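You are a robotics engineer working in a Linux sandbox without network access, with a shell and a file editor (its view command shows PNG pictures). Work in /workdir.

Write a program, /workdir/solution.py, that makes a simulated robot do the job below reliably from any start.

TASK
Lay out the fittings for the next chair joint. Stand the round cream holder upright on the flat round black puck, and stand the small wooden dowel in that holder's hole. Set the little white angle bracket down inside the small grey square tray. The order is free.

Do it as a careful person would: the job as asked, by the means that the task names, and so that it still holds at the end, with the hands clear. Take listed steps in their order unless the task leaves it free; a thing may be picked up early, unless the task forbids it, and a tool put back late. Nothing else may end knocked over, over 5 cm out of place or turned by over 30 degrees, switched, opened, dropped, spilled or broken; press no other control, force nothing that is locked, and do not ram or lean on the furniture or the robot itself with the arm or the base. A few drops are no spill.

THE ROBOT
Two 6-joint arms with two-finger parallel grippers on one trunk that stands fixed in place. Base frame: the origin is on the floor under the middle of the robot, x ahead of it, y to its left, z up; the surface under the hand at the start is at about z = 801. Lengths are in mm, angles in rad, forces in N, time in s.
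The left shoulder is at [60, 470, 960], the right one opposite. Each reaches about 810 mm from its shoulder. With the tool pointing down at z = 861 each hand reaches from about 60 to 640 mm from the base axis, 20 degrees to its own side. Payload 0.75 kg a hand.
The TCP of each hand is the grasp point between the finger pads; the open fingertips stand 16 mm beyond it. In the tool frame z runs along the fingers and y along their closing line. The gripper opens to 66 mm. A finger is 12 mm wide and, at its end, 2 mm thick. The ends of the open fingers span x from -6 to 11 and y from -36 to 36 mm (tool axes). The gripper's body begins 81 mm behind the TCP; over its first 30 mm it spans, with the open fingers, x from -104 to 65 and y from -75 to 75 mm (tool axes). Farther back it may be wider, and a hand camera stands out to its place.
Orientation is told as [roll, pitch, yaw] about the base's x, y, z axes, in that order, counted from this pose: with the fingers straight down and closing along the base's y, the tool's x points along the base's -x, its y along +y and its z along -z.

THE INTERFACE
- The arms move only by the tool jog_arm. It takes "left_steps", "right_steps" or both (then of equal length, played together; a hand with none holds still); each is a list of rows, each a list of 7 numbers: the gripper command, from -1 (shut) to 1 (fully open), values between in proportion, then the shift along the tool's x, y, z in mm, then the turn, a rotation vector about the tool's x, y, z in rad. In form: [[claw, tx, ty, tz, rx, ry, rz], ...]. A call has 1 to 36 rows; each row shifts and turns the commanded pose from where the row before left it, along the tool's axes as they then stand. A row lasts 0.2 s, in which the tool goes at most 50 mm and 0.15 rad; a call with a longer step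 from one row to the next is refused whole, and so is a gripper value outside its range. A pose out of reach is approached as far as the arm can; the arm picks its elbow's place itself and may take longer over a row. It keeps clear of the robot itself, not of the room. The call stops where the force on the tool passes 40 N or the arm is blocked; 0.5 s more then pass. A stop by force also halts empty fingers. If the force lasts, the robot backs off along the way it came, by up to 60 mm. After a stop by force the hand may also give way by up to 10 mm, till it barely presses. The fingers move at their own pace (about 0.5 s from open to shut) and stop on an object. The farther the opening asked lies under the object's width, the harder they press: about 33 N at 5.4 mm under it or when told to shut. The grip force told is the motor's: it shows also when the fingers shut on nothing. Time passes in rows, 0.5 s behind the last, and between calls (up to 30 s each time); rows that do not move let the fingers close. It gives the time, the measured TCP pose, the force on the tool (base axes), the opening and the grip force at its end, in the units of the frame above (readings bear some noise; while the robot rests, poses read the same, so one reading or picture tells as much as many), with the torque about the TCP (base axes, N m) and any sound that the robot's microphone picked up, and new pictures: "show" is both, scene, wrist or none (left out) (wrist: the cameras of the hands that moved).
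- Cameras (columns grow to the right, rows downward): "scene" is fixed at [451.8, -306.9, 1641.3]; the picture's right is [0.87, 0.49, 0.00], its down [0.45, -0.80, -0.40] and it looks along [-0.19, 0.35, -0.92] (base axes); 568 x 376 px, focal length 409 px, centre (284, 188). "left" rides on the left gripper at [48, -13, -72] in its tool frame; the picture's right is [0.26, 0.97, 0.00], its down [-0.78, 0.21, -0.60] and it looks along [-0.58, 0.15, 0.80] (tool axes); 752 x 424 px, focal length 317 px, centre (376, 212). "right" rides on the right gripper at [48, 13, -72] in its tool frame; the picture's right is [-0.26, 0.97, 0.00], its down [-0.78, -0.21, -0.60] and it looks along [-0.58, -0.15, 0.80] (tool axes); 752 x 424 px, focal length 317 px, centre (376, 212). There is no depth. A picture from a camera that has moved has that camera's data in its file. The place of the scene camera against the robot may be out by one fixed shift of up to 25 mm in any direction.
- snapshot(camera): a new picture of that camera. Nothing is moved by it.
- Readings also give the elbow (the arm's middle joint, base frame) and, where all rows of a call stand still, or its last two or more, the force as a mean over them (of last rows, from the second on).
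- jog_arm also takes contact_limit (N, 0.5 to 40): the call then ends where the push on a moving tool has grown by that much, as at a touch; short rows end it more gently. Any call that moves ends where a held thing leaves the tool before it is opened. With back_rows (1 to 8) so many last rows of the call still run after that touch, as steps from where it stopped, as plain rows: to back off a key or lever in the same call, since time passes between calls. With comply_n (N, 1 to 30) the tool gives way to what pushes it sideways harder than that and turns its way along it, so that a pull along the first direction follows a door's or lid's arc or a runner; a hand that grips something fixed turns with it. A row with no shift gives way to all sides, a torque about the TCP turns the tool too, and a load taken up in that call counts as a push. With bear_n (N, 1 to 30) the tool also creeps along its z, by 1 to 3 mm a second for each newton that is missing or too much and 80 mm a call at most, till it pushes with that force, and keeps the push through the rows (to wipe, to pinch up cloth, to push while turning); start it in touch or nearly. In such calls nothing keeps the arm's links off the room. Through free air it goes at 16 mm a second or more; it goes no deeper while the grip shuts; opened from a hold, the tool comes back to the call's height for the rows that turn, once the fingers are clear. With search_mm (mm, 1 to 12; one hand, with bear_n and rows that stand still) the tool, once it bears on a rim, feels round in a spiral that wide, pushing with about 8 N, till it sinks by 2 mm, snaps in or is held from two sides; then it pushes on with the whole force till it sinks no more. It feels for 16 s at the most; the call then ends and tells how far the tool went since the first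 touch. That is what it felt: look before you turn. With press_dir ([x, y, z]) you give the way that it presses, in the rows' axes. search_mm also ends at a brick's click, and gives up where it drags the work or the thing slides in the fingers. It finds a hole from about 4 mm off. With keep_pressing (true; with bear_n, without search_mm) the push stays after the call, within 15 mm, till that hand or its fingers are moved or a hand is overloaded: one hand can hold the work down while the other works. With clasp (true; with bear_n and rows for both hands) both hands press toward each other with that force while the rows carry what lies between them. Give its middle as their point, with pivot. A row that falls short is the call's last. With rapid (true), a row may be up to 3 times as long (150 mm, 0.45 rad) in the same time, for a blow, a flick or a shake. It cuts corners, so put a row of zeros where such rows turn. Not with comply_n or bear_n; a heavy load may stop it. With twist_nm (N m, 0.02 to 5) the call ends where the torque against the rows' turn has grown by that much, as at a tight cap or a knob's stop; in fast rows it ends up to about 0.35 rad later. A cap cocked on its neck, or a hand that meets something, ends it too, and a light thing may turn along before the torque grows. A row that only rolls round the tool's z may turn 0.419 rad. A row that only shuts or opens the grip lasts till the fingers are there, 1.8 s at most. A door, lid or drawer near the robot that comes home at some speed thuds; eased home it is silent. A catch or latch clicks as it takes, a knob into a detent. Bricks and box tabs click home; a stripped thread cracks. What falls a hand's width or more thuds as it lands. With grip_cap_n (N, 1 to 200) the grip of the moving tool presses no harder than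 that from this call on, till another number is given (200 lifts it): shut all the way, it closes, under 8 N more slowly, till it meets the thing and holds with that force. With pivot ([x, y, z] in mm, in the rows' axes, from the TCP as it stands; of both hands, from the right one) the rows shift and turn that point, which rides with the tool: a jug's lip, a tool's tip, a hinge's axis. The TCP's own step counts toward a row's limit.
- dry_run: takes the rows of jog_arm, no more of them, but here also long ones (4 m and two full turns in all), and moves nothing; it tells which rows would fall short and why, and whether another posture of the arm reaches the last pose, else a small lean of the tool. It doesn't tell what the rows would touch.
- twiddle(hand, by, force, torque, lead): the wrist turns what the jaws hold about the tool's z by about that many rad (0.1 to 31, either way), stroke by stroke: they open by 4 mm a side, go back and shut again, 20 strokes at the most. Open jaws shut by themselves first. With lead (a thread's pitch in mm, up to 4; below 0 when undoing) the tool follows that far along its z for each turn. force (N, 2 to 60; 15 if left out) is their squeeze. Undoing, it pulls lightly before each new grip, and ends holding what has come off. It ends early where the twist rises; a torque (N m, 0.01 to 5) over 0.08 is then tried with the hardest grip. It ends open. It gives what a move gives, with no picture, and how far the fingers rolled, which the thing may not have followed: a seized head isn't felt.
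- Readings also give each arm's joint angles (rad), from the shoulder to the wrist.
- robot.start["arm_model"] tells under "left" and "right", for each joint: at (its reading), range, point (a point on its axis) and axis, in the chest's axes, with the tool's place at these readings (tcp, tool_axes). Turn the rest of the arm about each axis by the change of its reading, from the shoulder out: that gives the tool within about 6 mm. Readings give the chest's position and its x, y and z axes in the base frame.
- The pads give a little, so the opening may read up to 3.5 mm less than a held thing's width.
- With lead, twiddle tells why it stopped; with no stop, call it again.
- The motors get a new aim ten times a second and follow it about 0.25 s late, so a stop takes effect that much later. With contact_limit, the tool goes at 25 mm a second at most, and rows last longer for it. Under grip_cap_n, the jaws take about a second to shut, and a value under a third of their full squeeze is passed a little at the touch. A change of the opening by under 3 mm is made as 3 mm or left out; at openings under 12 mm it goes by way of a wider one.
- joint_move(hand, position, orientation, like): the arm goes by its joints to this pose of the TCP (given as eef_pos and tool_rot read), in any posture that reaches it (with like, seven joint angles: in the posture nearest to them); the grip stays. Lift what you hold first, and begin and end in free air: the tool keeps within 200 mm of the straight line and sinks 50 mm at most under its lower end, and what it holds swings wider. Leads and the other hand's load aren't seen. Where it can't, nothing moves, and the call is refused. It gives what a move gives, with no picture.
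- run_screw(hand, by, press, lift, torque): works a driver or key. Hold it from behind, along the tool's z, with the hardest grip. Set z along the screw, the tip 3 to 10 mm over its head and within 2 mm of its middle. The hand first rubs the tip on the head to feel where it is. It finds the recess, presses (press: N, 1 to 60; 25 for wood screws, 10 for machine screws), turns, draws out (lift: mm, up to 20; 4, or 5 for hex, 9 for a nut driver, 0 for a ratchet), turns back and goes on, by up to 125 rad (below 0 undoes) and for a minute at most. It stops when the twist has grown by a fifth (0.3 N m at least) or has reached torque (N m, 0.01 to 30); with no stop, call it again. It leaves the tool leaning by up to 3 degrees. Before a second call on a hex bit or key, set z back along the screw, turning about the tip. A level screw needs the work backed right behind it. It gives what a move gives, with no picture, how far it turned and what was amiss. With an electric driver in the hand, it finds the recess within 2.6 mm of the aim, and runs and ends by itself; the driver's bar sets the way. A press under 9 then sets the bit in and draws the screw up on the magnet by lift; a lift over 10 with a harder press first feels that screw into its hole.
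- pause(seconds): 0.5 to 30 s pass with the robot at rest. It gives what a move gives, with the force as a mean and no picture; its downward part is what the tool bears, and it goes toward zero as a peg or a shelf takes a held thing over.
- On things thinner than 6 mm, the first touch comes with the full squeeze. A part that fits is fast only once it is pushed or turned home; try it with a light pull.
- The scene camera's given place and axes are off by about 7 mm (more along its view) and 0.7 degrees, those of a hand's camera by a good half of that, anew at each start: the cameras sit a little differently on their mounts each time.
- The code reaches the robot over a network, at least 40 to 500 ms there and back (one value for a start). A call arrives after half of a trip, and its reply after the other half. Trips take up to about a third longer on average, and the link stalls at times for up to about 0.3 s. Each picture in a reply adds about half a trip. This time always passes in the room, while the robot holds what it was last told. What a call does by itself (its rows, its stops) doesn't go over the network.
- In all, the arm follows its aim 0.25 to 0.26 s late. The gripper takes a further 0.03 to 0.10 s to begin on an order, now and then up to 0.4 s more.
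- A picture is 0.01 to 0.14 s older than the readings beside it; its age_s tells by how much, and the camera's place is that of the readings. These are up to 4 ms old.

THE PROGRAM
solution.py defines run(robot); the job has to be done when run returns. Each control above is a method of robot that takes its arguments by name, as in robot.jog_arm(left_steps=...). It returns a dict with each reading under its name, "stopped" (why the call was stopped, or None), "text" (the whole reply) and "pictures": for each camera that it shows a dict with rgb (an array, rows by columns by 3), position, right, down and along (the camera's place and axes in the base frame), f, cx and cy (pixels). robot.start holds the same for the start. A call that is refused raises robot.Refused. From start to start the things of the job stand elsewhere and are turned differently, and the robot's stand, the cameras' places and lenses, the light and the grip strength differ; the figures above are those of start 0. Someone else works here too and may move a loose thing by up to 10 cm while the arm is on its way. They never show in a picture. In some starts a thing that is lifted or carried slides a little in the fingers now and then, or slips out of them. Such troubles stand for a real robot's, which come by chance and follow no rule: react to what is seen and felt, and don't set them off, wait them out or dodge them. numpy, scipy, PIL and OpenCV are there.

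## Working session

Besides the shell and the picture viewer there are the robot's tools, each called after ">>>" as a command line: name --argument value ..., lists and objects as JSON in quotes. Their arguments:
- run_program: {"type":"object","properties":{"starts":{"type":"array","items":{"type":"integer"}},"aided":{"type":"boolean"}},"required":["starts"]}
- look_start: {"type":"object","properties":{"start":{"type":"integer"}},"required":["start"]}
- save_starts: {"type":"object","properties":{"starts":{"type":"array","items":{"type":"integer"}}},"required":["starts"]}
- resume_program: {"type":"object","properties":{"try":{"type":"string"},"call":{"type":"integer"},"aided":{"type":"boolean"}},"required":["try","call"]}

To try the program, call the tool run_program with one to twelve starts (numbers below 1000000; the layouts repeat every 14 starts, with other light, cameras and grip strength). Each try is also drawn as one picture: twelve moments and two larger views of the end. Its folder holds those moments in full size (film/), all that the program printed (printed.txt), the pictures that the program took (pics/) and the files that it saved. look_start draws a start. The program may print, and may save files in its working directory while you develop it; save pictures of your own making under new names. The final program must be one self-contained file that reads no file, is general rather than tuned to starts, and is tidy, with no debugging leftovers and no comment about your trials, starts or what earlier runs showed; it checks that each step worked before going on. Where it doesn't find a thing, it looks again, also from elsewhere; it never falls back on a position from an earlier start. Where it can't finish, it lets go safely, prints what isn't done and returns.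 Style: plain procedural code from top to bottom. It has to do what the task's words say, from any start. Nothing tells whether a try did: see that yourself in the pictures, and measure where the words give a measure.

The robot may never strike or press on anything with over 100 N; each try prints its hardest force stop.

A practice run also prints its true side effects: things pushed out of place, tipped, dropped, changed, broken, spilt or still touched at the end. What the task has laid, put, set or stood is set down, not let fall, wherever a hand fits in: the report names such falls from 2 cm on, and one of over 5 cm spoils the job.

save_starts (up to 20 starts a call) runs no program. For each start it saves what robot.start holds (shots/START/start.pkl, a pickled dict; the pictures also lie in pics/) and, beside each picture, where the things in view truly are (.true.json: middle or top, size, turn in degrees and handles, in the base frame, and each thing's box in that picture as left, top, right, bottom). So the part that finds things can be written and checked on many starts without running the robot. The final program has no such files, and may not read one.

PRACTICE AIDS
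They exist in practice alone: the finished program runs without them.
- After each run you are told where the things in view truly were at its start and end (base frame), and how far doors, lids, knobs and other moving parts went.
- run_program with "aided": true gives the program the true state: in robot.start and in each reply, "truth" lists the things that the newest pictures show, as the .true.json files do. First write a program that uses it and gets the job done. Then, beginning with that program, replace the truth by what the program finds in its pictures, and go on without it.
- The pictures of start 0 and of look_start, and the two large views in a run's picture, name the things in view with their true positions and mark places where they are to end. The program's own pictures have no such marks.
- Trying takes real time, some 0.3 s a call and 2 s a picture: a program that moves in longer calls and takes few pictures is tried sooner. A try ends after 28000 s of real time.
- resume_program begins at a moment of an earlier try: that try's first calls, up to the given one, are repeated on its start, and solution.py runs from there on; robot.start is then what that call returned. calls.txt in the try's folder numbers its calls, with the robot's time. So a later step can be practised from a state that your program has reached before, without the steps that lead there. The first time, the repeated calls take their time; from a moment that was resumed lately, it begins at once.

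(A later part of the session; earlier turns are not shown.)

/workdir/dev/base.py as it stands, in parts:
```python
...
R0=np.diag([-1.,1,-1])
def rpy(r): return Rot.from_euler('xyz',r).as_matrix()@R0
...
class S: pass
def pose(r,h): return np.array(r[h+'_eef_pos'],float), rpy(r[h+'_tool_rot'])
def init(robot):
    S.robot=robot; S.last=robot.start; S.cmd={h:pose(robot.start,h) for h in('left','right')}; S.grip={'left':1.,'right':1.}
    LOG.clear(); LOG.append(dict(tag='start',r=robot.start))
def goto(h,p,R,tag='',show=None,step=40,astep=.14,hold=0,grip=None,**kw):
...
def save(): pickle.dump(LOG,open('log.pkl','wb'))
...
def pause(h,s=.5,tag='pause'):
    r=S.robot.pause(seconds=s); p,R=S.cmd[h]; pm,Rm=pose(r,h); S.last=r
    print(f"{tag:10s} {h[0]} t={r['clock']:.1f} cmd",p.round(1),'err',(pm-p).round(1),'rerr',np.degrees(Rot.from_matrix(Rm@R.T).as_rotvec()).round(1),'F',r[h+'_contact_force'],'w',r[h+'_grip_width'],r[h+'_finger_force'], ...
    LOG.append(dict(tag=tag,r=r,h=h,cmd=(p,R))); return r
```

```bash
cd /workdir; d=$(ls -d runs/*_start0 | tail -1); echo $d; cut -c1-140 $d/printed.txt | head -90
```

```text
runs/003_start0
up         l t=1.5 cmd [ 300.  250. 1050.] err [ 4.2 -3.1 -3.2] rerr [ 0.4  0.6 -0.1] F [10.9, -9.4, 6.3] w 65.9 0.0 
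tray       r t=3.6 cmd [ 441. -238.  885.] err [0.5 1.7 6.1] rerr [ 0.5 -0.2 -0.2] F [2.1, 1.1, 5.1] w 65.9 0.1 
puck       r t=5.8 cmd [520. -93. 885.] err [-2.3 -5.9 -3.2] rerr [-0.4  1.  -0.1] F [3.3, 2.0, 1.3] w 65.9 0.1 
pause      r t=7.0 cmd [520. -93. 885.] err [ -2.2  -6.  -17.2] rerr [-0.9  1.5 -0.1] F [15.7, 12.1, -3.0] w 65.9 0.0 
pause      r t=8.3 cmd [520. -93. 885.] err [ -3.   -6.6 -18.8] rerr [-1.2  1.8 -0.1] F [15.4, 12.1, -2.5] w 65.9 0.0 
pause      r t=9.6 cmd [520. -93. 885.] err [ -3.1  -6.6 -18.6] rerr [-1.2  1.8 -0.1] F [14.7, 10.9, -3.2] w 65.9 0.1 
pause      r t=10.8 cmd [520. -93. 885.] err [ -3.1  -6.5 -18.4] rerr [-1.1  1.8 -0.1] F [13.7, 12.1, -2.3] w 65.9 0.0 
pause      r t=12.1 cmd [520. -93. 885.] err [ -3.2  -6.4 -18.2] rerr [-1.1  1.7 -0.1] F [13.2, 10.7, -2.9] w 65.9 0.0 
zero1      r t=13.1 cmd [520. -93. 885.] err [ -3.2  -6.4 -18. ] rerr [-1.1  1.7 -0.1] F [12.4, 10.0, -2.7] w 65.9 0.0 
zero1      r t=14.1 cmd [520. -93. 885.] err [ -3.2  -6.3 -17.8] rerr [-1.1  1.7 -0.1] F [12.2, 9.8, -2.7] w 65.9 0.2 
zero1      r t=15.1 cmd [520. -93. 885.] err [ -3.2  -6.4 -17.4] rerr [-1.1  1.7 -0.1] F [12.1, 8.0, -2.5] w 65.9 0.1 
zero1      r t=16.0 cmd [520. -93. 885.] err [ -3.2  -6.3 -17.1] rerr [-1.1  1.7 -0.1] F [11.2, 8.9, -2.7] w 65.9 0.0 
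zero1      r t=17.0 cmd [520. -93. 885.] err [ -3.2  -6.3 -16.9] rerr [-1.1  1.7 -0.1] F [10.2, 7.6, -3.2] w 65.9 0.0 
zero3      r t=18.4 cmd [520. -93. 885.] err [ -3.   -6.1 -16.8] rerr [-1.1  1.6 -0.1] F [9.5, 7.9, -2.9] w 65.9 0.0 
zero3      r t=19.7 cmd [520. -93. 885.] err [ -3.   -6.1 -16.5] rerr [-1.   1.6 -0.1] F [9.5, 7.9, -2.7] w 65.9 0.0 
zero3      r t=21.1 cmd [520. -93. 885.] err [ -3.3  -6.  -16.2] rerr [-1.   1.6 -0.1] F [9.2, 7.2, -3.2] w 65.9 0.1 
zero3      r t=22.4 cmd [520. -93. 885.] err [ -3.2  -5.9 -15.9] rerr [-1.   1.5 -0.1] F [7.5, 6.5, -2.2] w 65.9 0.0 
zero3      r t=23.8 cmd [520. -93. 885.] err [ -3.1  -5.8 -15.4] rerr [-1.   1.5 -0.1] F [8.6, 6.5, -3.4] w 65.9 0.1 
zero10     r t=26.6 cmd [520. -93. 885.] err [ -3.1  -5.7 -15. ] rerr [-0.9  1.5 -0.1] F [6.6, 6.1, -3.4] w 65.9 0.0 
zero10     r t=29.3 cmd [520. -93. 885.] err [ -3.   -5.4 -14.3] rerr [-0.9  1.4 -0.1] F [6.9, 5.7, -2.5] w 65.9 0.0 
zero10     r t=32.1 cmd [520. -93. 885.] err [ -2.9  -5.5 -13.5] rerr [-0.9  1.3  0. ] F [5.8, 4.2, -3.0] w 65.9 0.0 
grip       r t=33.3 cmd [520. -93. 885.] err [ -2.4  -5.  -10.9] rerr [-0.7  1.2  0. ] F [-4.5, -4.2, -3.8] w 50.0 0.1 
pause      r t=34.5 cmd [520. -93. 885.] err [ -2.3  -4.9 -10.4] rerr [-0.7  1.1  0. ] F [-3.6, -2.9, -3.0] w 50.0 0.0 
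pause      r t=35.8 cmd [520. -93. 885.] err [ -2.2  -5.1 -10.1] rerr [-0.6  1.1  0. ] F [-3.9, -1.9, -3.8] w 50.0 0.0 
grip       r t=36.9 cmd [520. -93. 885.] err [ -3.2  -5.7 -15.4] rerr [-0.8  1.3 -0.1] F [-6.4, -5.1, -6.0] w 32.9 0.0 
pause      r t=38.2 cmd [520. -93. 885.] err [ -3.1  -5.6 -14.6] rerr [-0.7  1.2 -0.1] F [-4.6, -3.9, -5.8] w 32.9 0.0 
pause      r t=39.5 cmd [520. -93. 885.] err [ -3.   -5.5 -14.1] rerr [-0.7  1.1 -0.1] F [-4.0, -2.0, -4.7] w 32.9 0.0 
grip       r t=40.7 cmd [520. -93. 885.] err [ -3.5  -5.6 -14.1] rerr [-0.7  1.2 -0.1] F [-7.5, -5.8, -5.3] w 17.0 0.1 
pause      r t=42.0 cmd [520. -93. 885.] err [ -2.9  -5.4 -12.8] rerr [-0.6  1.  -0.1] F [-0.7, -0.8, -3.6] w 17.0 0.2 
pause      r t=43.2 cmd [520. -93. 885.] err [ -2.8  -5.3 -12.4] rerr [-0.6  1.  -0.1] F [0.3, 0.1, -3.6] w 17.0 0.0 
grip3      r t=45.0 cmd [520. -93. 885.] err [ -2.5  -5.1 -10.3] rerr [-0.6  1.  -0.1] F [12.2, 9.7, -0.3] w 65.9 0.1 
pause      r t=46.3 cmd [520. -93. 885.] err [ -2.5  -5.1 -10.3] rerr [-0.6  1.  -0.1] F [10.0, 8.7, 0.1] w 65.9 0.0 
pause      r t=47.5 cmd [520. -93. 885.] err [ -2.5  -5.1 -10.2] rerr [-0.6  1.  -0.1] F [9.6, 6.5, -1.2] w 65.9 0.1 
grip3      r t=49.1 cmd [520. -93. 885.] err [-1.9 -4.7 -9.1] rerr [-0.4  0.8 -0.1] F [11.3, 9.3, 0.1] w 50.0 0.0 
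pause      r t=50.4 cmd [520. -93. 885.] err [-2.  -4.8 -9.2] rerr [-0.4  0.9 -0.1] F [10.6, 8.9, -0.8] w 50.0 0.0 
pause      r t=51.7 cmd [520. -93. 885.] err [-2.  -4.8 -9.2] rerr [-0.5  0.9 -0.1] F [9.4, 7.2, 0.5] w 50.0 0.0 
grip3      r t=53.2 cmd [520. -93. 885.] err [-2.2 -5.  -9.2] rerr [-0.5  0.9 -0.1] F [7.9, 6.9, -0.7] w 32.9 0.0 
pause      r t=54.5 cmd [520. -93. 885.] err [-2.3 -5.  -9.2] rerr [-0.5  0.9 -0.1] F [7.5, 6.2, -1.0] w 32.9 0.0 
pause      r t=55.7 cmd [520. -93. 885.] err [-2.3 -5.  -9.1] rerr [-0.5  0.9 -0.1] F [7.3, 6.7, -1.2] w 32.9 0.1 
grip3      r t=57.4 cmd [520. -93. 885.] err [-1.3 -4.2 -6.7] rerr [-0.3  0.7 -0.1] F [5.5, 4.6, 0.0] w 17.0 0.1 
pause      r t=58.6 cmd [520. -93. 885.] err [-1.4 -4.3 -6.8] rerr [-0.3  0.7 -0.1] F [5.9, 4.1, -1.5] w 17.0 0.1 
pause      r t=59.9 cmd [520. -93. 885.] err [-1.5 -4.4 -6.9] rerr [-0.3  0.7 -0.1] F [6.1, 4.9, -0.7] w 17.0 0.1 
mv40       r t=60.8 cmd [520. -93. 925.] err [ -1.1  -4.1 -23.2] rerr [ 0.6 -0.4  0. ] F [-5.8, -5.0, 0.8] w 17.0 0.1 
pause      r t=62.6 cmd [520. -93. 925.] err [ -2.8  -5.4 -28.5] rerr [0.  0.4 0. ] F [-6.4, -3.6, 1.9] w 17.0 0.1 
mv40       r t=63.6 cmd [520. -93. 885.] err [ -3.3  -6.  -47.5] rerr [-1.1  1.7 -0.1] F [26.6, 22.4, -3.0] w 17.0 0.1 
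pause      r t=65.4 cmd [520. -93. 885.] err [ -4.3  -6.9 -49.9] rerr [-1.2  1.9 -0.1] F [26.7, 21.5, -1.9] w 17.0 0.0 
mv40       r t=66.5 cmd [560. -93. 885.] err [-34.2  -5.1 -35.8] rerr [-0.3  0.8 -0.2] F [3.3, 3.0, -0.4] w 17.0 0.0 
pause      r t=68.2 cmd [560. -93. 885.] err [-34.1  -5.1 -37.4] rerr [-0.4  0.8 -0.2] F [3.5, 3.8, -0.5] w 17.0 0.0 
mv40       r t=69.5 cmd [520. -93. 885.] err [-31.6  -4.1 -42.3] rerr [-0.3  0.8  0. ] F [16.9, 13.7, -2.8] w 17.0 0.0 
pause      r t=71.2 cmd [520. -93. 885.] err [-32.3  -4.3 -28.4] rerr [ 0.2  0.2 -0. ] F [-20.4, -18.4, -2.1] w 17.0 0.0 
mv40       r t=72.3 cmd [520. -53. 885.] err [-32.4  -5.8 -28.4] rerr [-0.1  0.5  0. ] F [-18.6, -17.8, -1.1] w 17.0 0.1 
pause      r t=74.1 cmd [520. -53. 885.] err [-33.   -6.6 -42.4] rerr [-0.9  1.2  0. ] F [18.0, 16.1, -0.8] w 17.0 0.1 
mv40       r t=75.1 cmd [520. -93. 885.] err [-35.1  -4.9 -43.7] rerr [-0.8  1.1 -0. ] F [22.1, 18.6, -2.7] w 17.0 0.0 
pause      r t=76.9 cmd [520. -93. 885.] err [-35.7  -6.1 -35.5] rerr [-0.4  0.6 -0.1] F [-13.6, -10.2, -3.0] w 17.0 0.0 
mv10       r t=78.6 cmd [520. -93. 925.] err [-37.6  -7.6 -49.3] rerr [-1.4  1.8  0. ] F [-1.6, -0.8, -8.8] w 17.0 0.1 
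pause      r t=80.3 cmd [520. -93. 925.] err [-37.   -7.1 -47.4] rerr [-1.2  1.6  0. ] F [-1.5, 0.1, -7.4] w 17.0 0.1 
mv10       r t=81.9 cmd [520. -93. 885.] err [-33.2  -4.  -22.9] rerr [ 0.3 -0.1 -0.1] F [5.8, 5.9, 4.7] w 17.0 0.0 
pause      r t=83.7 cmd [520. -93. 885.] err [-33.2  -4.1 -23.5] rerr [ 0.2 -0.1 -0.1] F [5.1, 4.4, 3.7] w 17.0 0.0 
mv10       r t=85.2 cmd [560. -93. 885.] err [-35.9  -5.8 -30.2] rerr [-0.3  0.6 -0.1] F [-14.6, -11.9, 0.1] w 17.0 0.1 
pause      r t=87.0 cmd [560. -93. 885.] err [-37.   -7.  -46.8] rerr [-1.   1.5 -0.1] F [18.4, 15.2, -2.7] w 17.0 0.1 
mv10       r t=88.5 cmd [520. -93. 885.] err [-32.2  -5.4 -39.9] rerr [-0.4  0.6  0. ] F [17.7, 14.5, -3.0] w 17.0 0.1 
pause      r t=90.3 cmd [520. -93. 885.] err [-36.   -6.3 -42.5] rerr [-1.   1.2  0.1] F [-6.8, -5.9, -5.6] w 17.0 0.1 
mv10       r t=91.9 cmd [520. -53. 885.] err [-32.4  -6.4 -27.8] rerr [-0.1  0.2  0. ] F [-12.3, -11.9, -0.5] w 17.0 0.0 
pause      r t=93.6 cmd [520. -53. 885.] err [-31.6  -5.2 -26. ] rerr [ 0.2 -0.1  0. ] F [5.7, 5.7, 4.5] w 17.0 0.1 
mv10       r t=95.2 cmd [520. -93. 885.] err [-38.   -6.7 -49. ] rerr [-1.6  2.  -0.1] F [16.1, 15.1, -4.0] w 17.0 0.0 
pause      r t=97.0 cmd [520. -93. 885.] err [-38.7  -7.4 -49.4] rerr [-1.7  2.  -0.1] F [1.3, 1.9, -6.1] w 17.0 0.1 
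mv4        r t=99.8 cmd [520. -93. 925.] err [-36.1  -6.9 -51.1] rerr [-1.4  1.8  0. ] F [4.0, 2.7, -7.1] w 17.0 0.1 
pause      r t=101.7 cmd [520. -93. 925.] err [-35.9  -6.6 -49.8] rerr [-1.3  1.7  0. ] F [8.0, 7.4, -4.7] w 17.0 0.1 
mv4        r t=104.5 cmd [520. -93. 885.] err [-32.1  -3.7 -25.1] rerr [ 0.2 -0.1  0. ] F [8.4, 5.7, 4.3] w 17.0 0.2 
pause      r t=106.2 cmd [520. -93. 885.] err [-32.3  -3.7 -25.9] rerr [0.1 0.  0. ] F [5.5, 5.4, 3.3] w 17.0 0.0 
mv4        r t=109.0 cmd [560. -93. 885.] err [-35.4  -4.2 -29.7] rerr [-0.3  0.6 -0.1] F [-6.4, -5.6, 2.1] w 17.0 0.0 
pause      r t=110.7 cmd [560. -93. 885.] err [-33.6  -2.9 -24.9] rerr [ 0.2 -0.1 -0.1] F [-8.0, -6.3, 2.2] w 17.0 0.1 
mv4        r t=113.6 cmd [520. -93. 885.] err [-37.2 -10.7 -51.9] rerr [-2.   2.3  0.2] F [4.0, 0.7, -6.0] w 17.0 0.0 
pause      r t=115.3 cmd [520. -93. 885.] err [-36.   -9.6 -49.8] rerr [-1.7  2.   0.1] F [2.3, 1.6, -6.5] w 17.0 0.0 
mv4        r t=118.1 cmd [520. -53. 885.] err [-30.5  -4.1 -23.5] rerr [ 0.4 -0.3  0. ] F [-4.1, -5.1, 2.2] w 17.0 0.2 
pause      r t=119.8 cmd [520. -53. 885.] err [-30.5  -3.9 -23.5] rerr [ 0.4 -0.3  0. ] F [3.3, 3.2, 3.4] w 17.0 0.2 
mv4        r t=122.6 cmd [520. -93. 885.] err [-36.3  -4.5 -46.8] rerr [-1.3  1.5  0. ] F [24.7, 22.0, -2.6] w 17.0 0.0 
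pause      r t=124.4 cmd [520. -93. 885.] err [-36.2  -4.6 -46.5] rerr [-1.3  1.5 -0.1] F [21.8, 19.8, -3.0] w 17.0 0.0 
dict_keys(['stopped', 'text', 'taken', 'truth', 'pictures']) taken
```

```bash
cd /workdir; cat > dev/kin.py <<'EOF'
import numpy as np
from scipy.spatial.transform import Rotation as Rot
IDX=[0,1,3,4,5,6]
def fk(m,q,chest=np.array([0,0,960.])):
    R=np.eye(3);t=np.zeros(3);ax=[];pt=[]
    for i in range(7):
        a=np.array(m['axis'][i]);p=np.array(m['point'][i])
        if np.linalg.norm(a)==0: continue
        a=a/np.linalg.norm(a)
        ax.append(R@a);pt.append(R@p+t)
        Ri=Rot.from_rotvec(a*(q[i]-m['at'][i])).as_matrix()
        t=t+R@(p-Ri@p);R=R@Ri
    P=R@np.array(m['tcp'])+t
    Rt=R@np.array(m['tool_axes']).T
    J=np.array([np.r_[np.cross(a,P-p),a] for a,p in zip(ax,pt)]).T
    return P+chest,Rt,J
def ik(m,q,p,R):
    q=np.array(q,float)
    for i in range(20):
        P,Rt,J=fk(m,q)
        e=np.r_[p-P,Rot.from_matrix(R@Rt.T).as_rotvec()]
        q[IDX]+=np.linalg.solve(J,e)
    return q
EOF
cat > dev/an1.py <<'EOF'
import pickle,sys,numpy as np
from kin import *
np.set_printoptions(linewidth=200,suppress=True)
L=pickle.load(open(sys.argv[1],'rb'))
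M=L[0]['r']['arm_model']
for e in L[1:int(sys.argv[2])]:
    if 'cmd' not in e: continue
    h=e['h'];r=e['r'];q=np.array(r[h+'_joint angles'])
    P,Rt,J=fk(M[h],q)
    qc=ik(M[h],q,*e['cmd'])
    Jm=J.copy();Jm[:3]/=1000
    tau=Jm.T@np.r_[r[h+'_contact_force'],r[h+'_ft_torque']]
    print(f"{e['tag']:7s}",(P-r[h+'_eef_pos']).round(1),'dq',((q-qc)[IDX]*1000).round(0),'tau',tau.round(2))
EOF
cd dev; python3 an1.py ../runs/002_start0/log.pkl 100; echo;  python3 an1.py ../runs/003_start0/log.pkl 46 | awk 'NR<6 || NR>19'
```

```text
zero    [ 0.2  0.3 -0.1] dq [-1. -1.  1.  1. -1. -0.] tau [0.3  0.23 0.58 0.16 0.05 0.02]
zero    [ 0.2  0.3 -0.1] dq [-1. -1.  1.  1. -1. -0.] tau [-0.35  0.49  0.88 -0.18  0.14 -0.01]
zero    [ 0.2  0.3 -0.2] dq [-1. -1.  1.  1. -1. -0.] tau [-0.16  0.45  0.67 -0.08  0.03 -0.01]
holder  [0.1 0.5 0.3] dq [  0. -20.  20.  -1.   3.   0.] tau [ 0.15  1.24  4.81 -0.01  3.56  0.02]
zero    [-0.3  0.2 -0.6] dq [  0. -18.  20.  -1.  -0.   0.] tau [-0.12  0.76  4.26 -0.11  3.31  0.01]
zero    [ 0.2  0.2 -0.1] dq [ -1. -18.  18.  -1.  -0.   0.] tau [0.44 0.36 3.32 0.12 2.73 0.  ]
holder  [ 0.4 -0.4 -0.2] dq [ -3. -11. -12.  -1.  10.  -3.] tau [ 0.08 -2.47 -1.91 -0.03 -0.09 -0.01]
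step0   [-0.2  0.3 -0.8] dq [ -1. -11.  -5.  -1.   6.  -2.] tau [ 0.47 -2.83 -2.04  0.09  0.02 -0.  ]
step0   [-0.  -0.1 -0.3] dq [  1. -13.  -2.  -1.   3.   0.] tau [ 0.   -2.36 -1.39 -0.04  0.22  0.01]
step0   [ 0.1  0.1 -0.1] dq [  1. -12.   1.  -1.   1.  -0.] tau [ 0.14 -0.8   1.49 -0.02  1.64 -0.  ]
step0   [ 0.2  0.1 -0.3] dq [  0. -11.   4.  -1.   0.   0.] tau [ 0.36  0.56  4.02  0.03  2.76 -0.02]
step0   [-0.2  0.1 -0.4] dq [  1. -10.   5.  -1.  -1.   0.] tau [ 0.08  1.6   5.95 -0.02  3.58  0.  ]
step0   [0.  0.1 0.4] dq [  1. -12.   5.  -1.  -0.  -0.] tau [0.27 1.36 5.68 0.01 3.45 0.03]
step0   [-0.2  0.3 -0.6] dq [-1. -8.  2. -1.  1. -2.] tau [-0.19  0.56  3.06 -0.14  2.07 -0.01]
step0   [ 0.1 -0.1 -0. ] dq [-3. -6. -3. -1.  2. -4.] tau [-0.54 -1.39 -0.82 -0.34  0.12 -0.05]
step0   [-0.3  0.5 -0.3] dq [-2. -5. -4. -1.  3. -5.] tau [-0.19 -0.61  0.04 -0.15  0.27 -0.03]
step0   [ 0.4  0.3 -0.1] dq [-3. -3. -7. -1.  5. -3.] tau [-0.53 -2.31 -3.15 -0.3  -1.22 -0.04]
step0   [-0.2 -0.3  0.5] dq [-1. -1. -7. -1.  4. -4.] tau [-0.58 -2.38 -3.48 -0.32 -1.31 -0.08]
step0   [-0.3  0.1  0.1] dq [-3.  1. -8. -1.  5. -5.] tau [ 0.23 -2.11 -3.02 -0.01 -1.05 -0.07]
step1   [ 0.  -0.2  0.4] dq [  1.   3. -10.  -1.   7.  -2.] tau [-0.32 -2.27 -4.05 -0.23 -1.79 -0.04]
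step1   [-0.6 -0.1 -0.1] dq [ 2.  6. -6.  1.  4. -1.] tau [ 0.08 -2.33 -4.37 -0.05 -2.   -0.06]
step1   [-0.5 -0.3  0.1] dq [  3.   9. -10.   1.   6.  -0.] tau [ 0.11 -1.72 -4.07  0.02 -2.12  0.04]
step1   [-0.8 -0.  -0.1] dq [ 4. 12. -8.  1.  8.  1.] tau [ 0.26 -1.4  -4.49  0.09 -2.55  0.04]
step1   [-0.6 -0.2 -0.2] dq [  3.  14. -10.   1.   8.   0.] tau [ 0.43 -1.11 -4.3   0.16 -2.49  0.01]
step1   [-0.1 -0.5 -0.1] dq [  2.  17. -14.   1.   8.   0.] tau [ 0.46 -0.95 -3.99  0.14 -2.32  0.01]
step1   [-0.2 -0.2 -0.3] dq [ 1. 14. -8.  1.  5. -1.] tau [ 0.01 -1.63 -4.63 -0.04 -2.49  0.02]
step1   [-0.5  0.1  0.2] dq [-0. 10. -1.  1.  3. -2.] tau [-0.01  0.35 -0.31 -0.1  -0.34 -0.03]
step1   [-0.5  0.2  0.1] dq [-1.  7.  4.  1.  1. -3.] tau [ 0.29  1.98  2.62  0.04  1.   -0.01]
step1   [-0.2 -0.2  0.5] dq [-2.  4.  4.  1. -1. -4.] tau [-0.08  2.49  4.56 -0.1   2.05 -0.03]
step1   [ 0.4 -0.4  0.5] dq [-3.  1.  2.  1.  0. -4.] tau [ 0.09  2.77  5.11 -0.01  2.35 -0.04]
step1   [-0.4 -0.6  0.3] dq [-3. -1.  7.  1. -2. -5.] tau [-0.11  1.91  3.77 -0.1   1.83 -0.05]
step2   [ 0.1 -0.5  0.8] dq [-3. -0.  1.  1. -1. -5.] tau [ 0.12  2.13  5.03 -0.    2.59 -0.05]
step2   [-0.  -0.   0.6] dq [-3.  1.  3.  1. -2. -5.] tau [ 0.04  1.71  3.73 -0.06  1.77 -0.06]
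step2   [0.1 0.1 0.6] dq [-3.  2.  3.  1. -1. -3.] tau [-0.29  2.23  4.5  -0.15  2.13  0.  ]
step2   [0.2 0.2 0.4] dq [-3.  4.  5.  1. -2. -3.] tau [ 0.05  2.14  3.68 -0.06  1.53 -0.05]
step2   [-0.   0.3  0.3] dq [-3.  5.  2.  1.  1. -3.] tau [ 0.02  2.7   4.63 -0.03  2.06  0.  ]
step2   [0.1 0.3 0.3] dq [-3.  6.  3.  1. -2. -3.] tau [-0.27  0.92  1.41 -0.13  0.48 -0.  ]
step2   [0.1 0.4 0.2] dq [-3.  5.  1.  1.  1. -3.] tau [-0.14  0.96  1.3  -0.07  0.4  -0.01]
step2   [0.1 0.4 0.1] dq [-3.  4. -0.  1.  4. -3.] tau [ 0.01  0.8   1.51 -0.06  0.74 -0.04]
step2   [ 0.4 -0.1  0.7] dq [-3.  2. -4.  1.  6. -3.] tau [-0.05  0.13  0.1  -0.05  0.3  -0.01]
step2   [ 0.3 -0.1  0.7] dq [-3.  1. -5.  1.  9. -3.] tau [ 0.12 -0.12  0.05  0.04  0.38  0.  ]
step2   [-0.7 -0.1  0.1] dq [-1. -0. -5.  1. 10. -3.] tau [ 0.25 -0.72 -0.46  0.08  0.28 -0.03]
step2   [-0.6 -0.1  0.1] dq [-1. -1. -6.  1. 10. -3.] tau [-0.06 -0.9  -0.32 -0.06  0.46 -0.01]
holder  [-0.1 -0.1  0.1] dq [  2. -13.   9.   1.  -2.  -5.] tau [ 0.97  1.64  6.1   0.38  3.89 -0.01]
dowel   [-0.4 -0.1 -0.5] dq [ 2. 28. -4.  6.  2.  5.] tau [ 0.68 -0.09 -5.35  0.19 -3.73 -0.02]
dowel   [ 0.3 -0.   0.2] dq [ -0. -11. -13.   6.  11.   1.] tau [ 0.08 -2.79 -2.48 -0.07 -0.33 -0.05]
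up      [-0.1 -0.1  0.2] dq [ -3.  17.  38.   8. -26.  -0.] tau [ 0.14  3.9   2.66 -0.01 -0.18 -0.01]
up      [-0.3  0.2  0.3] dq [-4. 15. -2.  9. -8. -1.] tau [ 0.56 -0.05 -4.4   0.35 -3.35  0.04]
br      [ 0.2 -0.4 -0.2] dq [  5.  -9. -19.   4.  18.   6.] tau [ 0.32 -1.93 -1.59  0.06  0.16 -0.03]
br      [0.4 0.2 0.2] dq [  2. -13. -11.   6.  10.   1.] tau [ 0.42 -2.09 -1.99  0.1  -0.12 -0.01]
br      [0.7 0.1 0.6] dq [ -1. -12.  -3.   6.  -2.   1.] tau [-0.09 -1.32 -1.39 -0.07 -0.13  0.  ]
tray    [-0.3  0.1  0.2] dq [  5. -15.   8.   5.   1.  -8.] tau [0.53 0.73 4.42 0.27 2.5  0.02]
puck    [-0.3  0.2 -0.6] dq [  2.  45. -88.   2.  50.  -4.] tau [ 0.21  0.53  1.54  0.14  2.27 -0.06]
puck    [-0.2  0.2 -0.1] dq [   2.   87. -116.    2.   56.   -2.] tau [-0.28  1.68  0.11 -0.02 -1.34 -0.03]
puck    [-0.6 -0.2 -0.5] dq [   2.   55. -112.    2.   61.   -2.] tau [-0.09 -0.9   0.09 -0.03  0.97 -0.02]
puck    [-0.1  0.2  0.1] dq [  2.  71. -82.   3.  36.   3.] tau [-0.09  0.81 -1.02 -0.01 -2.49 -0.04]
puck    [-0.2 -0.  -0.8] dq [   2.   50. -105.    3.   54.    3.] tau [ 0.02 -0.47  0.6   0.05  1.52 -0.03]
puck    [0.2 0.1 0.2] dq [   2.   66. -114.    5.   57.    3.] tau [-0.28 -0.31 -0.41 -0.19 -0.45  0.03]

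up      [ 0.4  0.1 -0.3] dq [ -4.  27. -18.   2.   4.  -4.] tau [-0.16 -0.46 -4.61 -0.15 -2.47  0.03]
tray    [-0.2 -0.5 -0.3] dq [-1. -9. -7.  7.  9. -1.] tau [-0.03 -2.07 -1.79 -0.09 -0.11 -0.04]
puck    [-0.1  0.   0.3] dq [     -7.   69136. -144547.       7.   75428.      -5.] tau [-0.24 -0.7  -0.61 -0.03 -0.4  -0.07]
pause   [-0.  -0.2 -0.5] dq [  -7. -222.  507.    5. -253.   -5.] tau [-0.21  0.34 -1.92 -0.01 -3.56 -0.07]
pause   [ 0.2 -0.1 -0. ] dq [  -7.  -78.  220.    5. -106.   -5.] tau [-0.16  0.06 -2.05  0.01 -3.5  -0.01]
zero10  [ 0.1 -0.4  0.2] dq [ -5.  69. -93.   3.  53.  -4.] tau [ 0.07  0.8  -0.59  0.07 -1.68 -0.03]
zero10  [ 0.  -0.3 -0. ] dq [  -5.  461. -876.    3.  443.   -3.] tau [-0.21  1.25 -0.16 -0.03 -1.33 -0.02]
grip    [ 0.  -0.3  0. ] dq [  -5.  137. -241.    3.  128.   -4.] tau [-0.28  2.36  1.67 -0.1   0.8   0.03]
pause   [-0.1 -0.4 -0.5] dq [  -5.  137. -241.    3.  128.   -4.] tau [ 0.04  1.78  1.22 -0.03  0.53 -0.03]
pause   [ 0.1 -0.1 -0.2] dq [ -5. -51. 137.   3. -64.  -4.] tau [ 0.59  2.24  1.41  0.15  0.47 -0.01]
grip    [ 0.2 -0.2 -0.2] dq [  -5.  -86.  224.    3. -112.   -4.] tau [ 0.03  3.97  2.85 -0.    1.3   0.01]
pause   [ 0.1 -0.3 -0.5] dq [ -5.  58. -69.   3.  36.  -4.] tau [-0.1   3.66  2.43 -0.05  0.88  0.02]
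pause   [ 0.1 -0.3 -0.7] dq [     -5. -213864.  377529.      -3. -163642.     -14.] tau [ 0.6   2.9   1.85  0.21  0.59 -0.03]
grip    [ 0.3 -0.4 -0.1] dq [  -5. -135.  317.    3. -158.   -4.] tau [ 0.15  3.54  2.75  0.04  1.45 -0.02]
pause   [ 0.4 -0.1  0.1] dq [ -5. -27.  95.   3. -48.  -4.] tau [-0.11  1.92  0.94 -0.04 -0.1  -0.  ]
pause   [ 0.3 -0.2 -0.3] dq [ -5. -27.  95.   3. -48.  -4.] tau [-0.11  1.79  0.71 -0.02 -0.38  0.04]
grip3   [-0.  -0.4 -0.3] dq [  -5. -156.  348.    3. -171.   -4.] tau [-0.13 -0.71 -1.99 -0.03 -2.67  0.03]
pause   [ 0.1 -0.3 -0.3] dq [  -5.  174. -317.    3.  164.   -4.] tau [ 0.27 -0.81 -1.79  0.04 -2.26 -0.01]
pause   [ 0.1 -0.3 -0.4] dq [  -5.  174. -317.    3.  164.   -4.] tau [-0.6   0.08 -1.16 -0.2  -1.95  0.01]
grip3   [-0.1 -0.4 -0.9] dq [ -5. -45. 122.   3. -60.  -4.] tau [ 0.03 -1.23 -2.32 -0.06 -2.85  0.03]
pause   [ 0.1 -0.2  0.4] dq [  -5. -384.  804.    3. -404.   -4.] tau [ 0.13 -0.62 -1.92 -0.01 -2.7   0.  ]
pause   [-0.1 -0.4 -0.2] dq [ -5. -66. 163.   3. -79.  -4.] tau [-0.23 -1.22 -1.99 -0.15 -2.29  0.03]
grip3   [-0.1 -0.3 -0.5] dq [ -5. -19.  70.   3. -32.  -4.] tau [ 0.22 -0.55 -1.57  0.   -2.17  0.  ]
pause   [-0.  -0.3 -0.5] dq [ -5. -19.  70.   3. -32.  -4.] tau [ 0.03 -0.36 -1.41 -0.1  -2.07  0.02]
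pause   [ 0.1 -0.2  0.6] dq [  -5.   67. -110.    3.   59.   -4.] tau [ 0.33 -0.21 -1.34  0.06 -2.07  0.02]
grip3   [ 0.2 -0.1 -0. ] dq [    -5.   6256. -12490.      3.   6246.     -4.] tau [ 0.03 -0.76 -1.28 -0.07 -1.61  0.03]
pause   [0.  0.3 0.1] dq [   -5. -6208. 12435.     5. -6216.    -4.] tau [-0.36  0.14 -0.83 -0.18 -1.6   0.04]
pause   [-0.1  0.2 -0.4] dq [  -5. -234.  495.    5. -248.   -4.] tau [-0.02 -0.38 -1.16 -0.1  -1.71 -0.01]
mv40    [-0.3  0.1 -1.1] dq [   -5. -6367. 12809.     5. -6452.    -5.] tau [-0.17 -0.33  0.49 -0.14  1.21  0.04]
pause   [-0.1  0.1  0.1] dq [  -5.  125. -164.    5.   44.   -5.] tau [ 0.69 -1.08  0.02  0.15  1.03  0.04]
mv40    [-0.3  0.2 -0.5] dq [ -5.  38.  82.   5. -85.  -4.] tau [ 0.34 -2.23 -5.88  0.06 -6.69  0.02]
```

View /workdir/runs/003_start0/film.png

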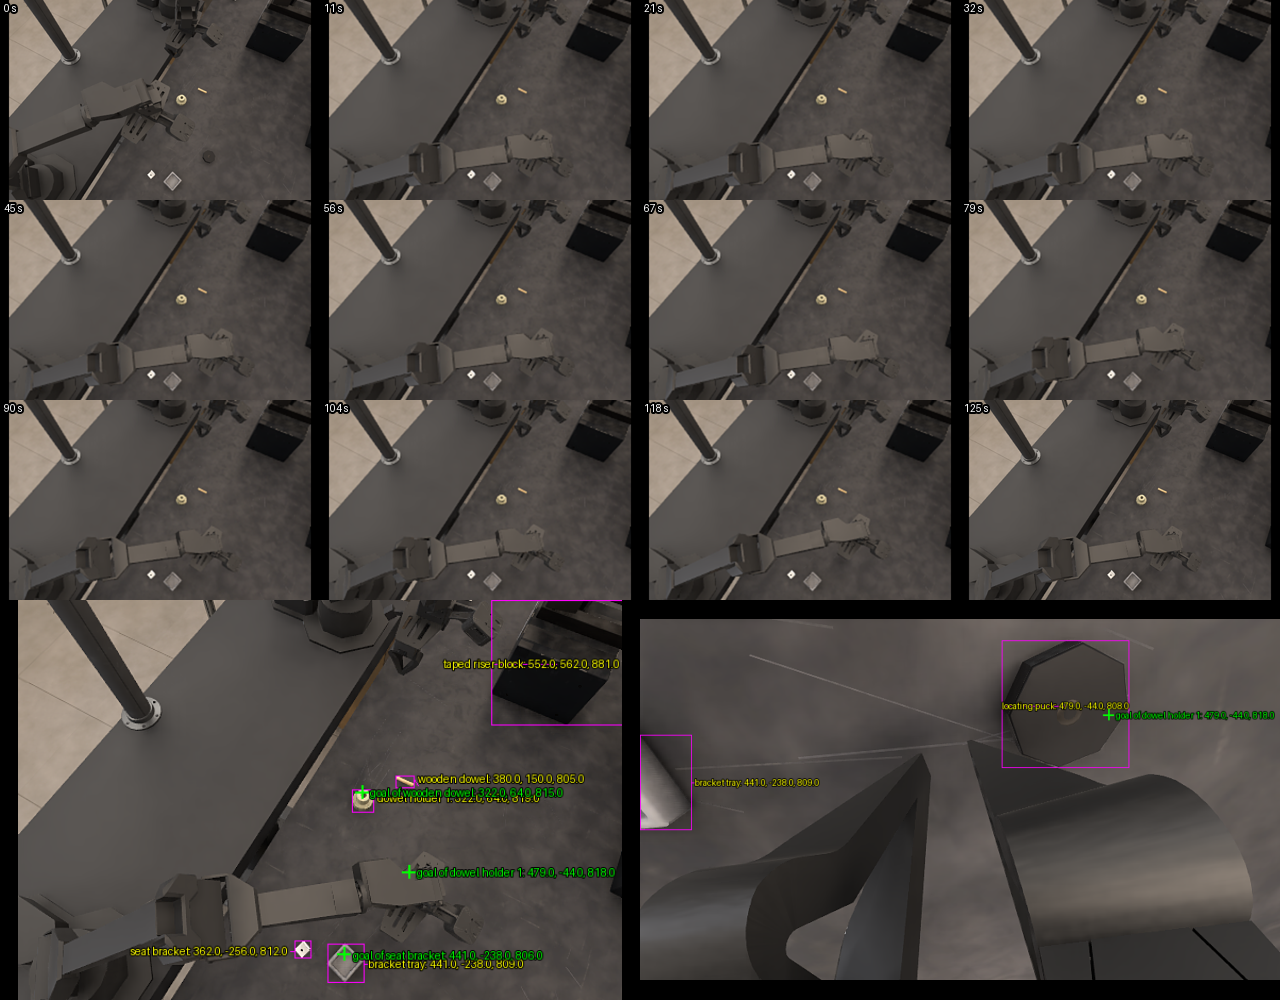

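```bash
cd /workdir; cat dev/base.py dev/kin.py > solution.py; cat >> solution.py <<'EOF'
def tilt(yaw,phi): return Rot.from_euler('z',yaw).as_matrix()@Rot.from_euler('y',-phi).as_matrix()@R0
def run(robot):
    init(robot); M=robot.start['arm_model']
    goto('right',[300,-300,1050],rpy([0,0,0]),'up')
    h='left'; P=[420,60,920]; R=tilt(-0.85,np.radians(55))
    r=goto(h,P,R,'go',step=25)
    for i in range(3): r=pause(h)
    q0=ik(M[h],r[h+'_joint angles'],*S.cmd[h])
    for j in IDX:
        q=q0.copy()
        for d in [1]*10+[-1]*20+[1]*10:
            q[j]+=d*.003
            p,Rq,_=fk(M[h],q); goto(h,p,Rq,'j%d'%j)
    for st in [40,10,4]:
        for d in [[0,0,40],[0,0,0],[40,0,0],[0,0,0],[0,40,0],[0,0,0]]:
            goto(h,np.add(P,d),R,'mv%d'%st,step=st)
            pause(h,1)
    for g in [.5,0,-.5,-1,1]:
        goto(h,P,R,'grip',grip=g)
    r=goto(h,P,R,'pic',show='both')
    save()
EOF
cat > dev/an2.py <<'EOF'
import pickle,sys,numpy as np
from kin import *
from base import pose
from PIL import Image,ImageDraw
np.set_printoptions(linewidth=200,suppress=True)
L=pickle.load(open(sys.argv[1],'rb'))
M=L[0]['r']['arm_model']
D=[]
for e in L[1:]:
    if 'cmd' not in e or e['h']!='left': continue
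    h=e['h'];r=e['r'];q=np.array(r[h+'_joint angles'])
    qm=ik(M[h],q,*pose(r,h)); qc=ik(M[h],q,*e['cmd'])
    P,Rt,J=fk(M[h],q)
    D.append(np.r_[qc[IDX],qm[IDX],J[:3].T@np.array(r[h+'_contact_force'])/1000])
D=np.array(D); np.save('D.npy',D)
W=Image.new('RGB',(1500,1200),'white');dr=ImageDraw.Draw(W)
for j in range(6):
    y0=100+200*j; dr.line([0,y0,1500,y0],fill='gray')
    xs=np.arange(len(D))*1500/len(D)
    for v,c in [((D[:,j]-D[3,j])*2000,'blue'),((D[:,6+j]-D[3,j])*2000,'red'),(D[:,12+j]*10,'green')]:
        dr.line([(x,y0-np.clip(y,-99,99)) for x,y in zip(xs,v)],fill=c,width=1)
W.save('/workdir/m.png')
EOF
```

```text
(no output)
```

>>> run_program --starts '[0]' --aided true

```text
start 0: the program ran to its end; ended at 322 s after 287 calls; force stops 0; side effects: none; picture: runs/004_start0/film.png
truly, at the start (base frame, mm): dowel holder 1 middle [322.0, 64.0, 819.0], turned -50.0 degrees; locating puck middle [520.0, -93.0, 808.0], turned -9.0 degrees; wooden dowel middle [380.0, 150.0, 805.0], turned -90.0 degrees; hole of dowel holder 1 top [322.0, 64.0, 815.0], turned -50.0 degrees; seat bracket middle [362.0, -256.0, 812.0], turned -108.0 degrees; bracket nest top [441.0, -238.0, 806.0], turned -15.0 degrees; bracket tray middle [441.0, -238.0, 809.0], turned -15.0 degrees
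truly, at the end (base frame, mm): dowel holder 1 middle [322.0, 64.0, 819.0], turned -50.0 degrees; locating puck middle [520.0, -93.0, 808.0], turned -9.0 degrees; wooden dowel middle [380.0, 150.0, 805.0], turned -90.0 degrees; hole of dowel holder 1 top [322.0, 64.0, 815.0], turned -50.0 degrees; seat bracket middle [362.0, -256.0, 812.0], turned -108.0 degrees; bracket nest top [441.0, -238.0, 806.0], turned -15.0 degrees; bracket tray middle [441.0, -238.0, 809.0], turned -15.0 degrees; long spacer block middle [520.0, -536.0, 825.0], turned -90.0 degrees
. 920.] err [-12.1  -2.8   1.6] rerr [2.7 4.3 3.2] F [8.8, -12.0, -4.9] w 65.9 0.1 
pause      l t=283.6 cmd [420. 100. 920.] err [-12.4  -2.3   1.5] rerr [2.7 4.3 3.2] F [9.2, -12.2, -4.7] w 65.9 0.1 
mv10       l t=285.2 cmd [420.  60. 920.] err [-11.2   0.6  15.5] rerr [1.4 3.7 3. ] F [-5.9, 12.1, 3.9] w 65.9 0.1 
pause      l t=287.0 cmd [420.  60. 920.] err [-10.9   0.3  15.7] rerr [1.5 3.5 2.9] F [-5.2, 9.8, 3.7] w 65.9 0.0 
mv4        l t=289.8 cmd [420.  60. 960.] err [-8.1 -2.8 -7.2] rerr [3.3 5.  2.9] F [-0.1, 0.1, -10.6] w 65.9 0.0 
pause      l t=291.5 cmd [420.  60. 960.] err [-7.7 -2.9 -6. ] rerr [3.1 4.9 2.9] F [0.0, -1.2, -9.0] w 65.9 0.0 
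mv4        l t=294.3 cmd [420.  60. 920.] err [-6.1 -2.8 20. ] rerr [1.1 3.3 3.2] F [-0.6, -2.4, 3.8] w 65.9 0.0 
pause      l t=296.1 cmd [420.  60. 920.] err [-6.7 -2.2 19.1] rerr [1.3 3.2 3.2] F [-1.6, -1.4, 3.6] w 65.9 0.0 
mv4        l t=298.8 cmd [460.  60. 920.] err [-12.1  -0.1  11.1] rerr [1.6 3.6 2.8] F [-12.1, 9.7, 1.0] w 65.9 0.0 
pause      l t=300.6 cmd [460.  60. 920.] err [-11.7  -0.4  11.4] rerr [1.5 3.6 2.8] F [-10.2, 9.3, 0.8] w 65.9 0.1 
mv4        l t=303.3 cmd [420.  60. 920.] err [-7.  -1.1 -0.1] rerr [2.7 4.7 3.2] F [10.0, -12.8, -6.3] w 65.9 0.0 
pause      l t=305.1 cmd [420.  60. 920.] err [-7.4 -0.7 -0.2] rerr [2.8 4.6 3.2] F [9.4, -12.3, -4.8] w 65.9 0.1 
mv4        l t=307.8 cmd [420. 100. 920.] err [-12.5  -4.8   1. ] rerr [2.6 4.5 3.2] F [9.6, -13.0, -5.6] w 65.9 0.0 
pause      l t=309.6 cmd [420. 100. 920.] err [-12.7  -4.4   0.9] rerr [2.6 4.5 3.2] F [9.2, -11.6, -4.4] w 65.9 0.0 
mv4        l t=312.4 cmd [420.  60. 920.] err [-9.8  0.4 13.6] rerr [1.5 3.7 3.1] F [-6.3, 12.7, 3.8] w 65.9 0.2 
pause      l t=314.2 cmd [420.  60. 920.] err [-9.6 -0.3 13.9] rerr [1.4 3.6 3. ] F [-4.7, 11.3, 3.7] w 65.9 0.0 
grip       l t=315.3 cmd [420.  60. 920.] err [-9.4 -0.5 14.1] rerr [1.4 3.6 3. ] F [-5.7, 8.6, 3.0] w 50.0 0.1 
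grip       l t=316.5 cmd [420.  60. 920.] err [-9.3 -0.6 14.2] rerr [1.4 3.6 2.9] F [-5.4, 8.6, 3.5] w 32.9 0.1 
grip       l t=317.7 cmd [420.  60. 920.] err [-8.6 -0.7 14. ] rerr [1.5 3.4 3.1] F [-4.8, 9.1, 4.9] w 15.9 0.0 
grip       l t=318.9 cmd [420.  60. 920.] err [-9.2 -0.4 13.1] rerr [1.6 3.6 3.3] F [-3.6, 9.2, 1.2] w 0.0 25.8 
grip       l t=321.1 cmd [420.  60. 920.] err [-8.5 -0.5 13.6] rerr [1.6 3.5 3.4] F [2.5, -3.0, 0.2] w 65.5 0.0 
pic        l t=322.1 cmd [420.  60. 920.] err [-8.5 -0.5 13.5] rerr [1.6 3.5 3.4] F [1.6, -2.3, -0.7] w 65.5 0.0
```

```bash
cd /workdir; d=$(ls -d runs/*_start0 | tail -1); echo $d; head -5 $d/printed.txt; cd dev; python3 an2.py ../$d/log.pkl
```

```text
runs/004_start0
up         r t=1.5 cmd [ 300. -300. 1050.] err [ 4.8  2.7 -1.5] rerr [-0.4  0.7 -0.1] F [9.5, 7.2, 5.4] w 65.9 0.1 
go         l t=4.3 cmd [420.  60. 920.] err [-9.   2.3 18.6] rerr [0.9 3.5 3.5] F [-1.9, -2.9, 4.4] w 65.9 0.0 
pause      l t=5.5 cmd [420.  60. 920.] err [-9.   2.9 17.7] rerr [0.9 3.3 3. ] F [-2.9, -3.7, 2.8] w 65.9 0.1 
pause      l t=6.8 cmd [420.  60. 920.] err [-9.2  3.  17.2] rerr [0.9 3.3 3.1] F [-2.6, -0.4, 2.7] w 65.9 0.0 
pause      l t=8.1 cmd [420.  60. 920.] err [-9.3  3.1 16.6] rerr [1.  3.4 3.1] F [-4.2, 1.0, 2.3] w 65.9 0.1 
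```

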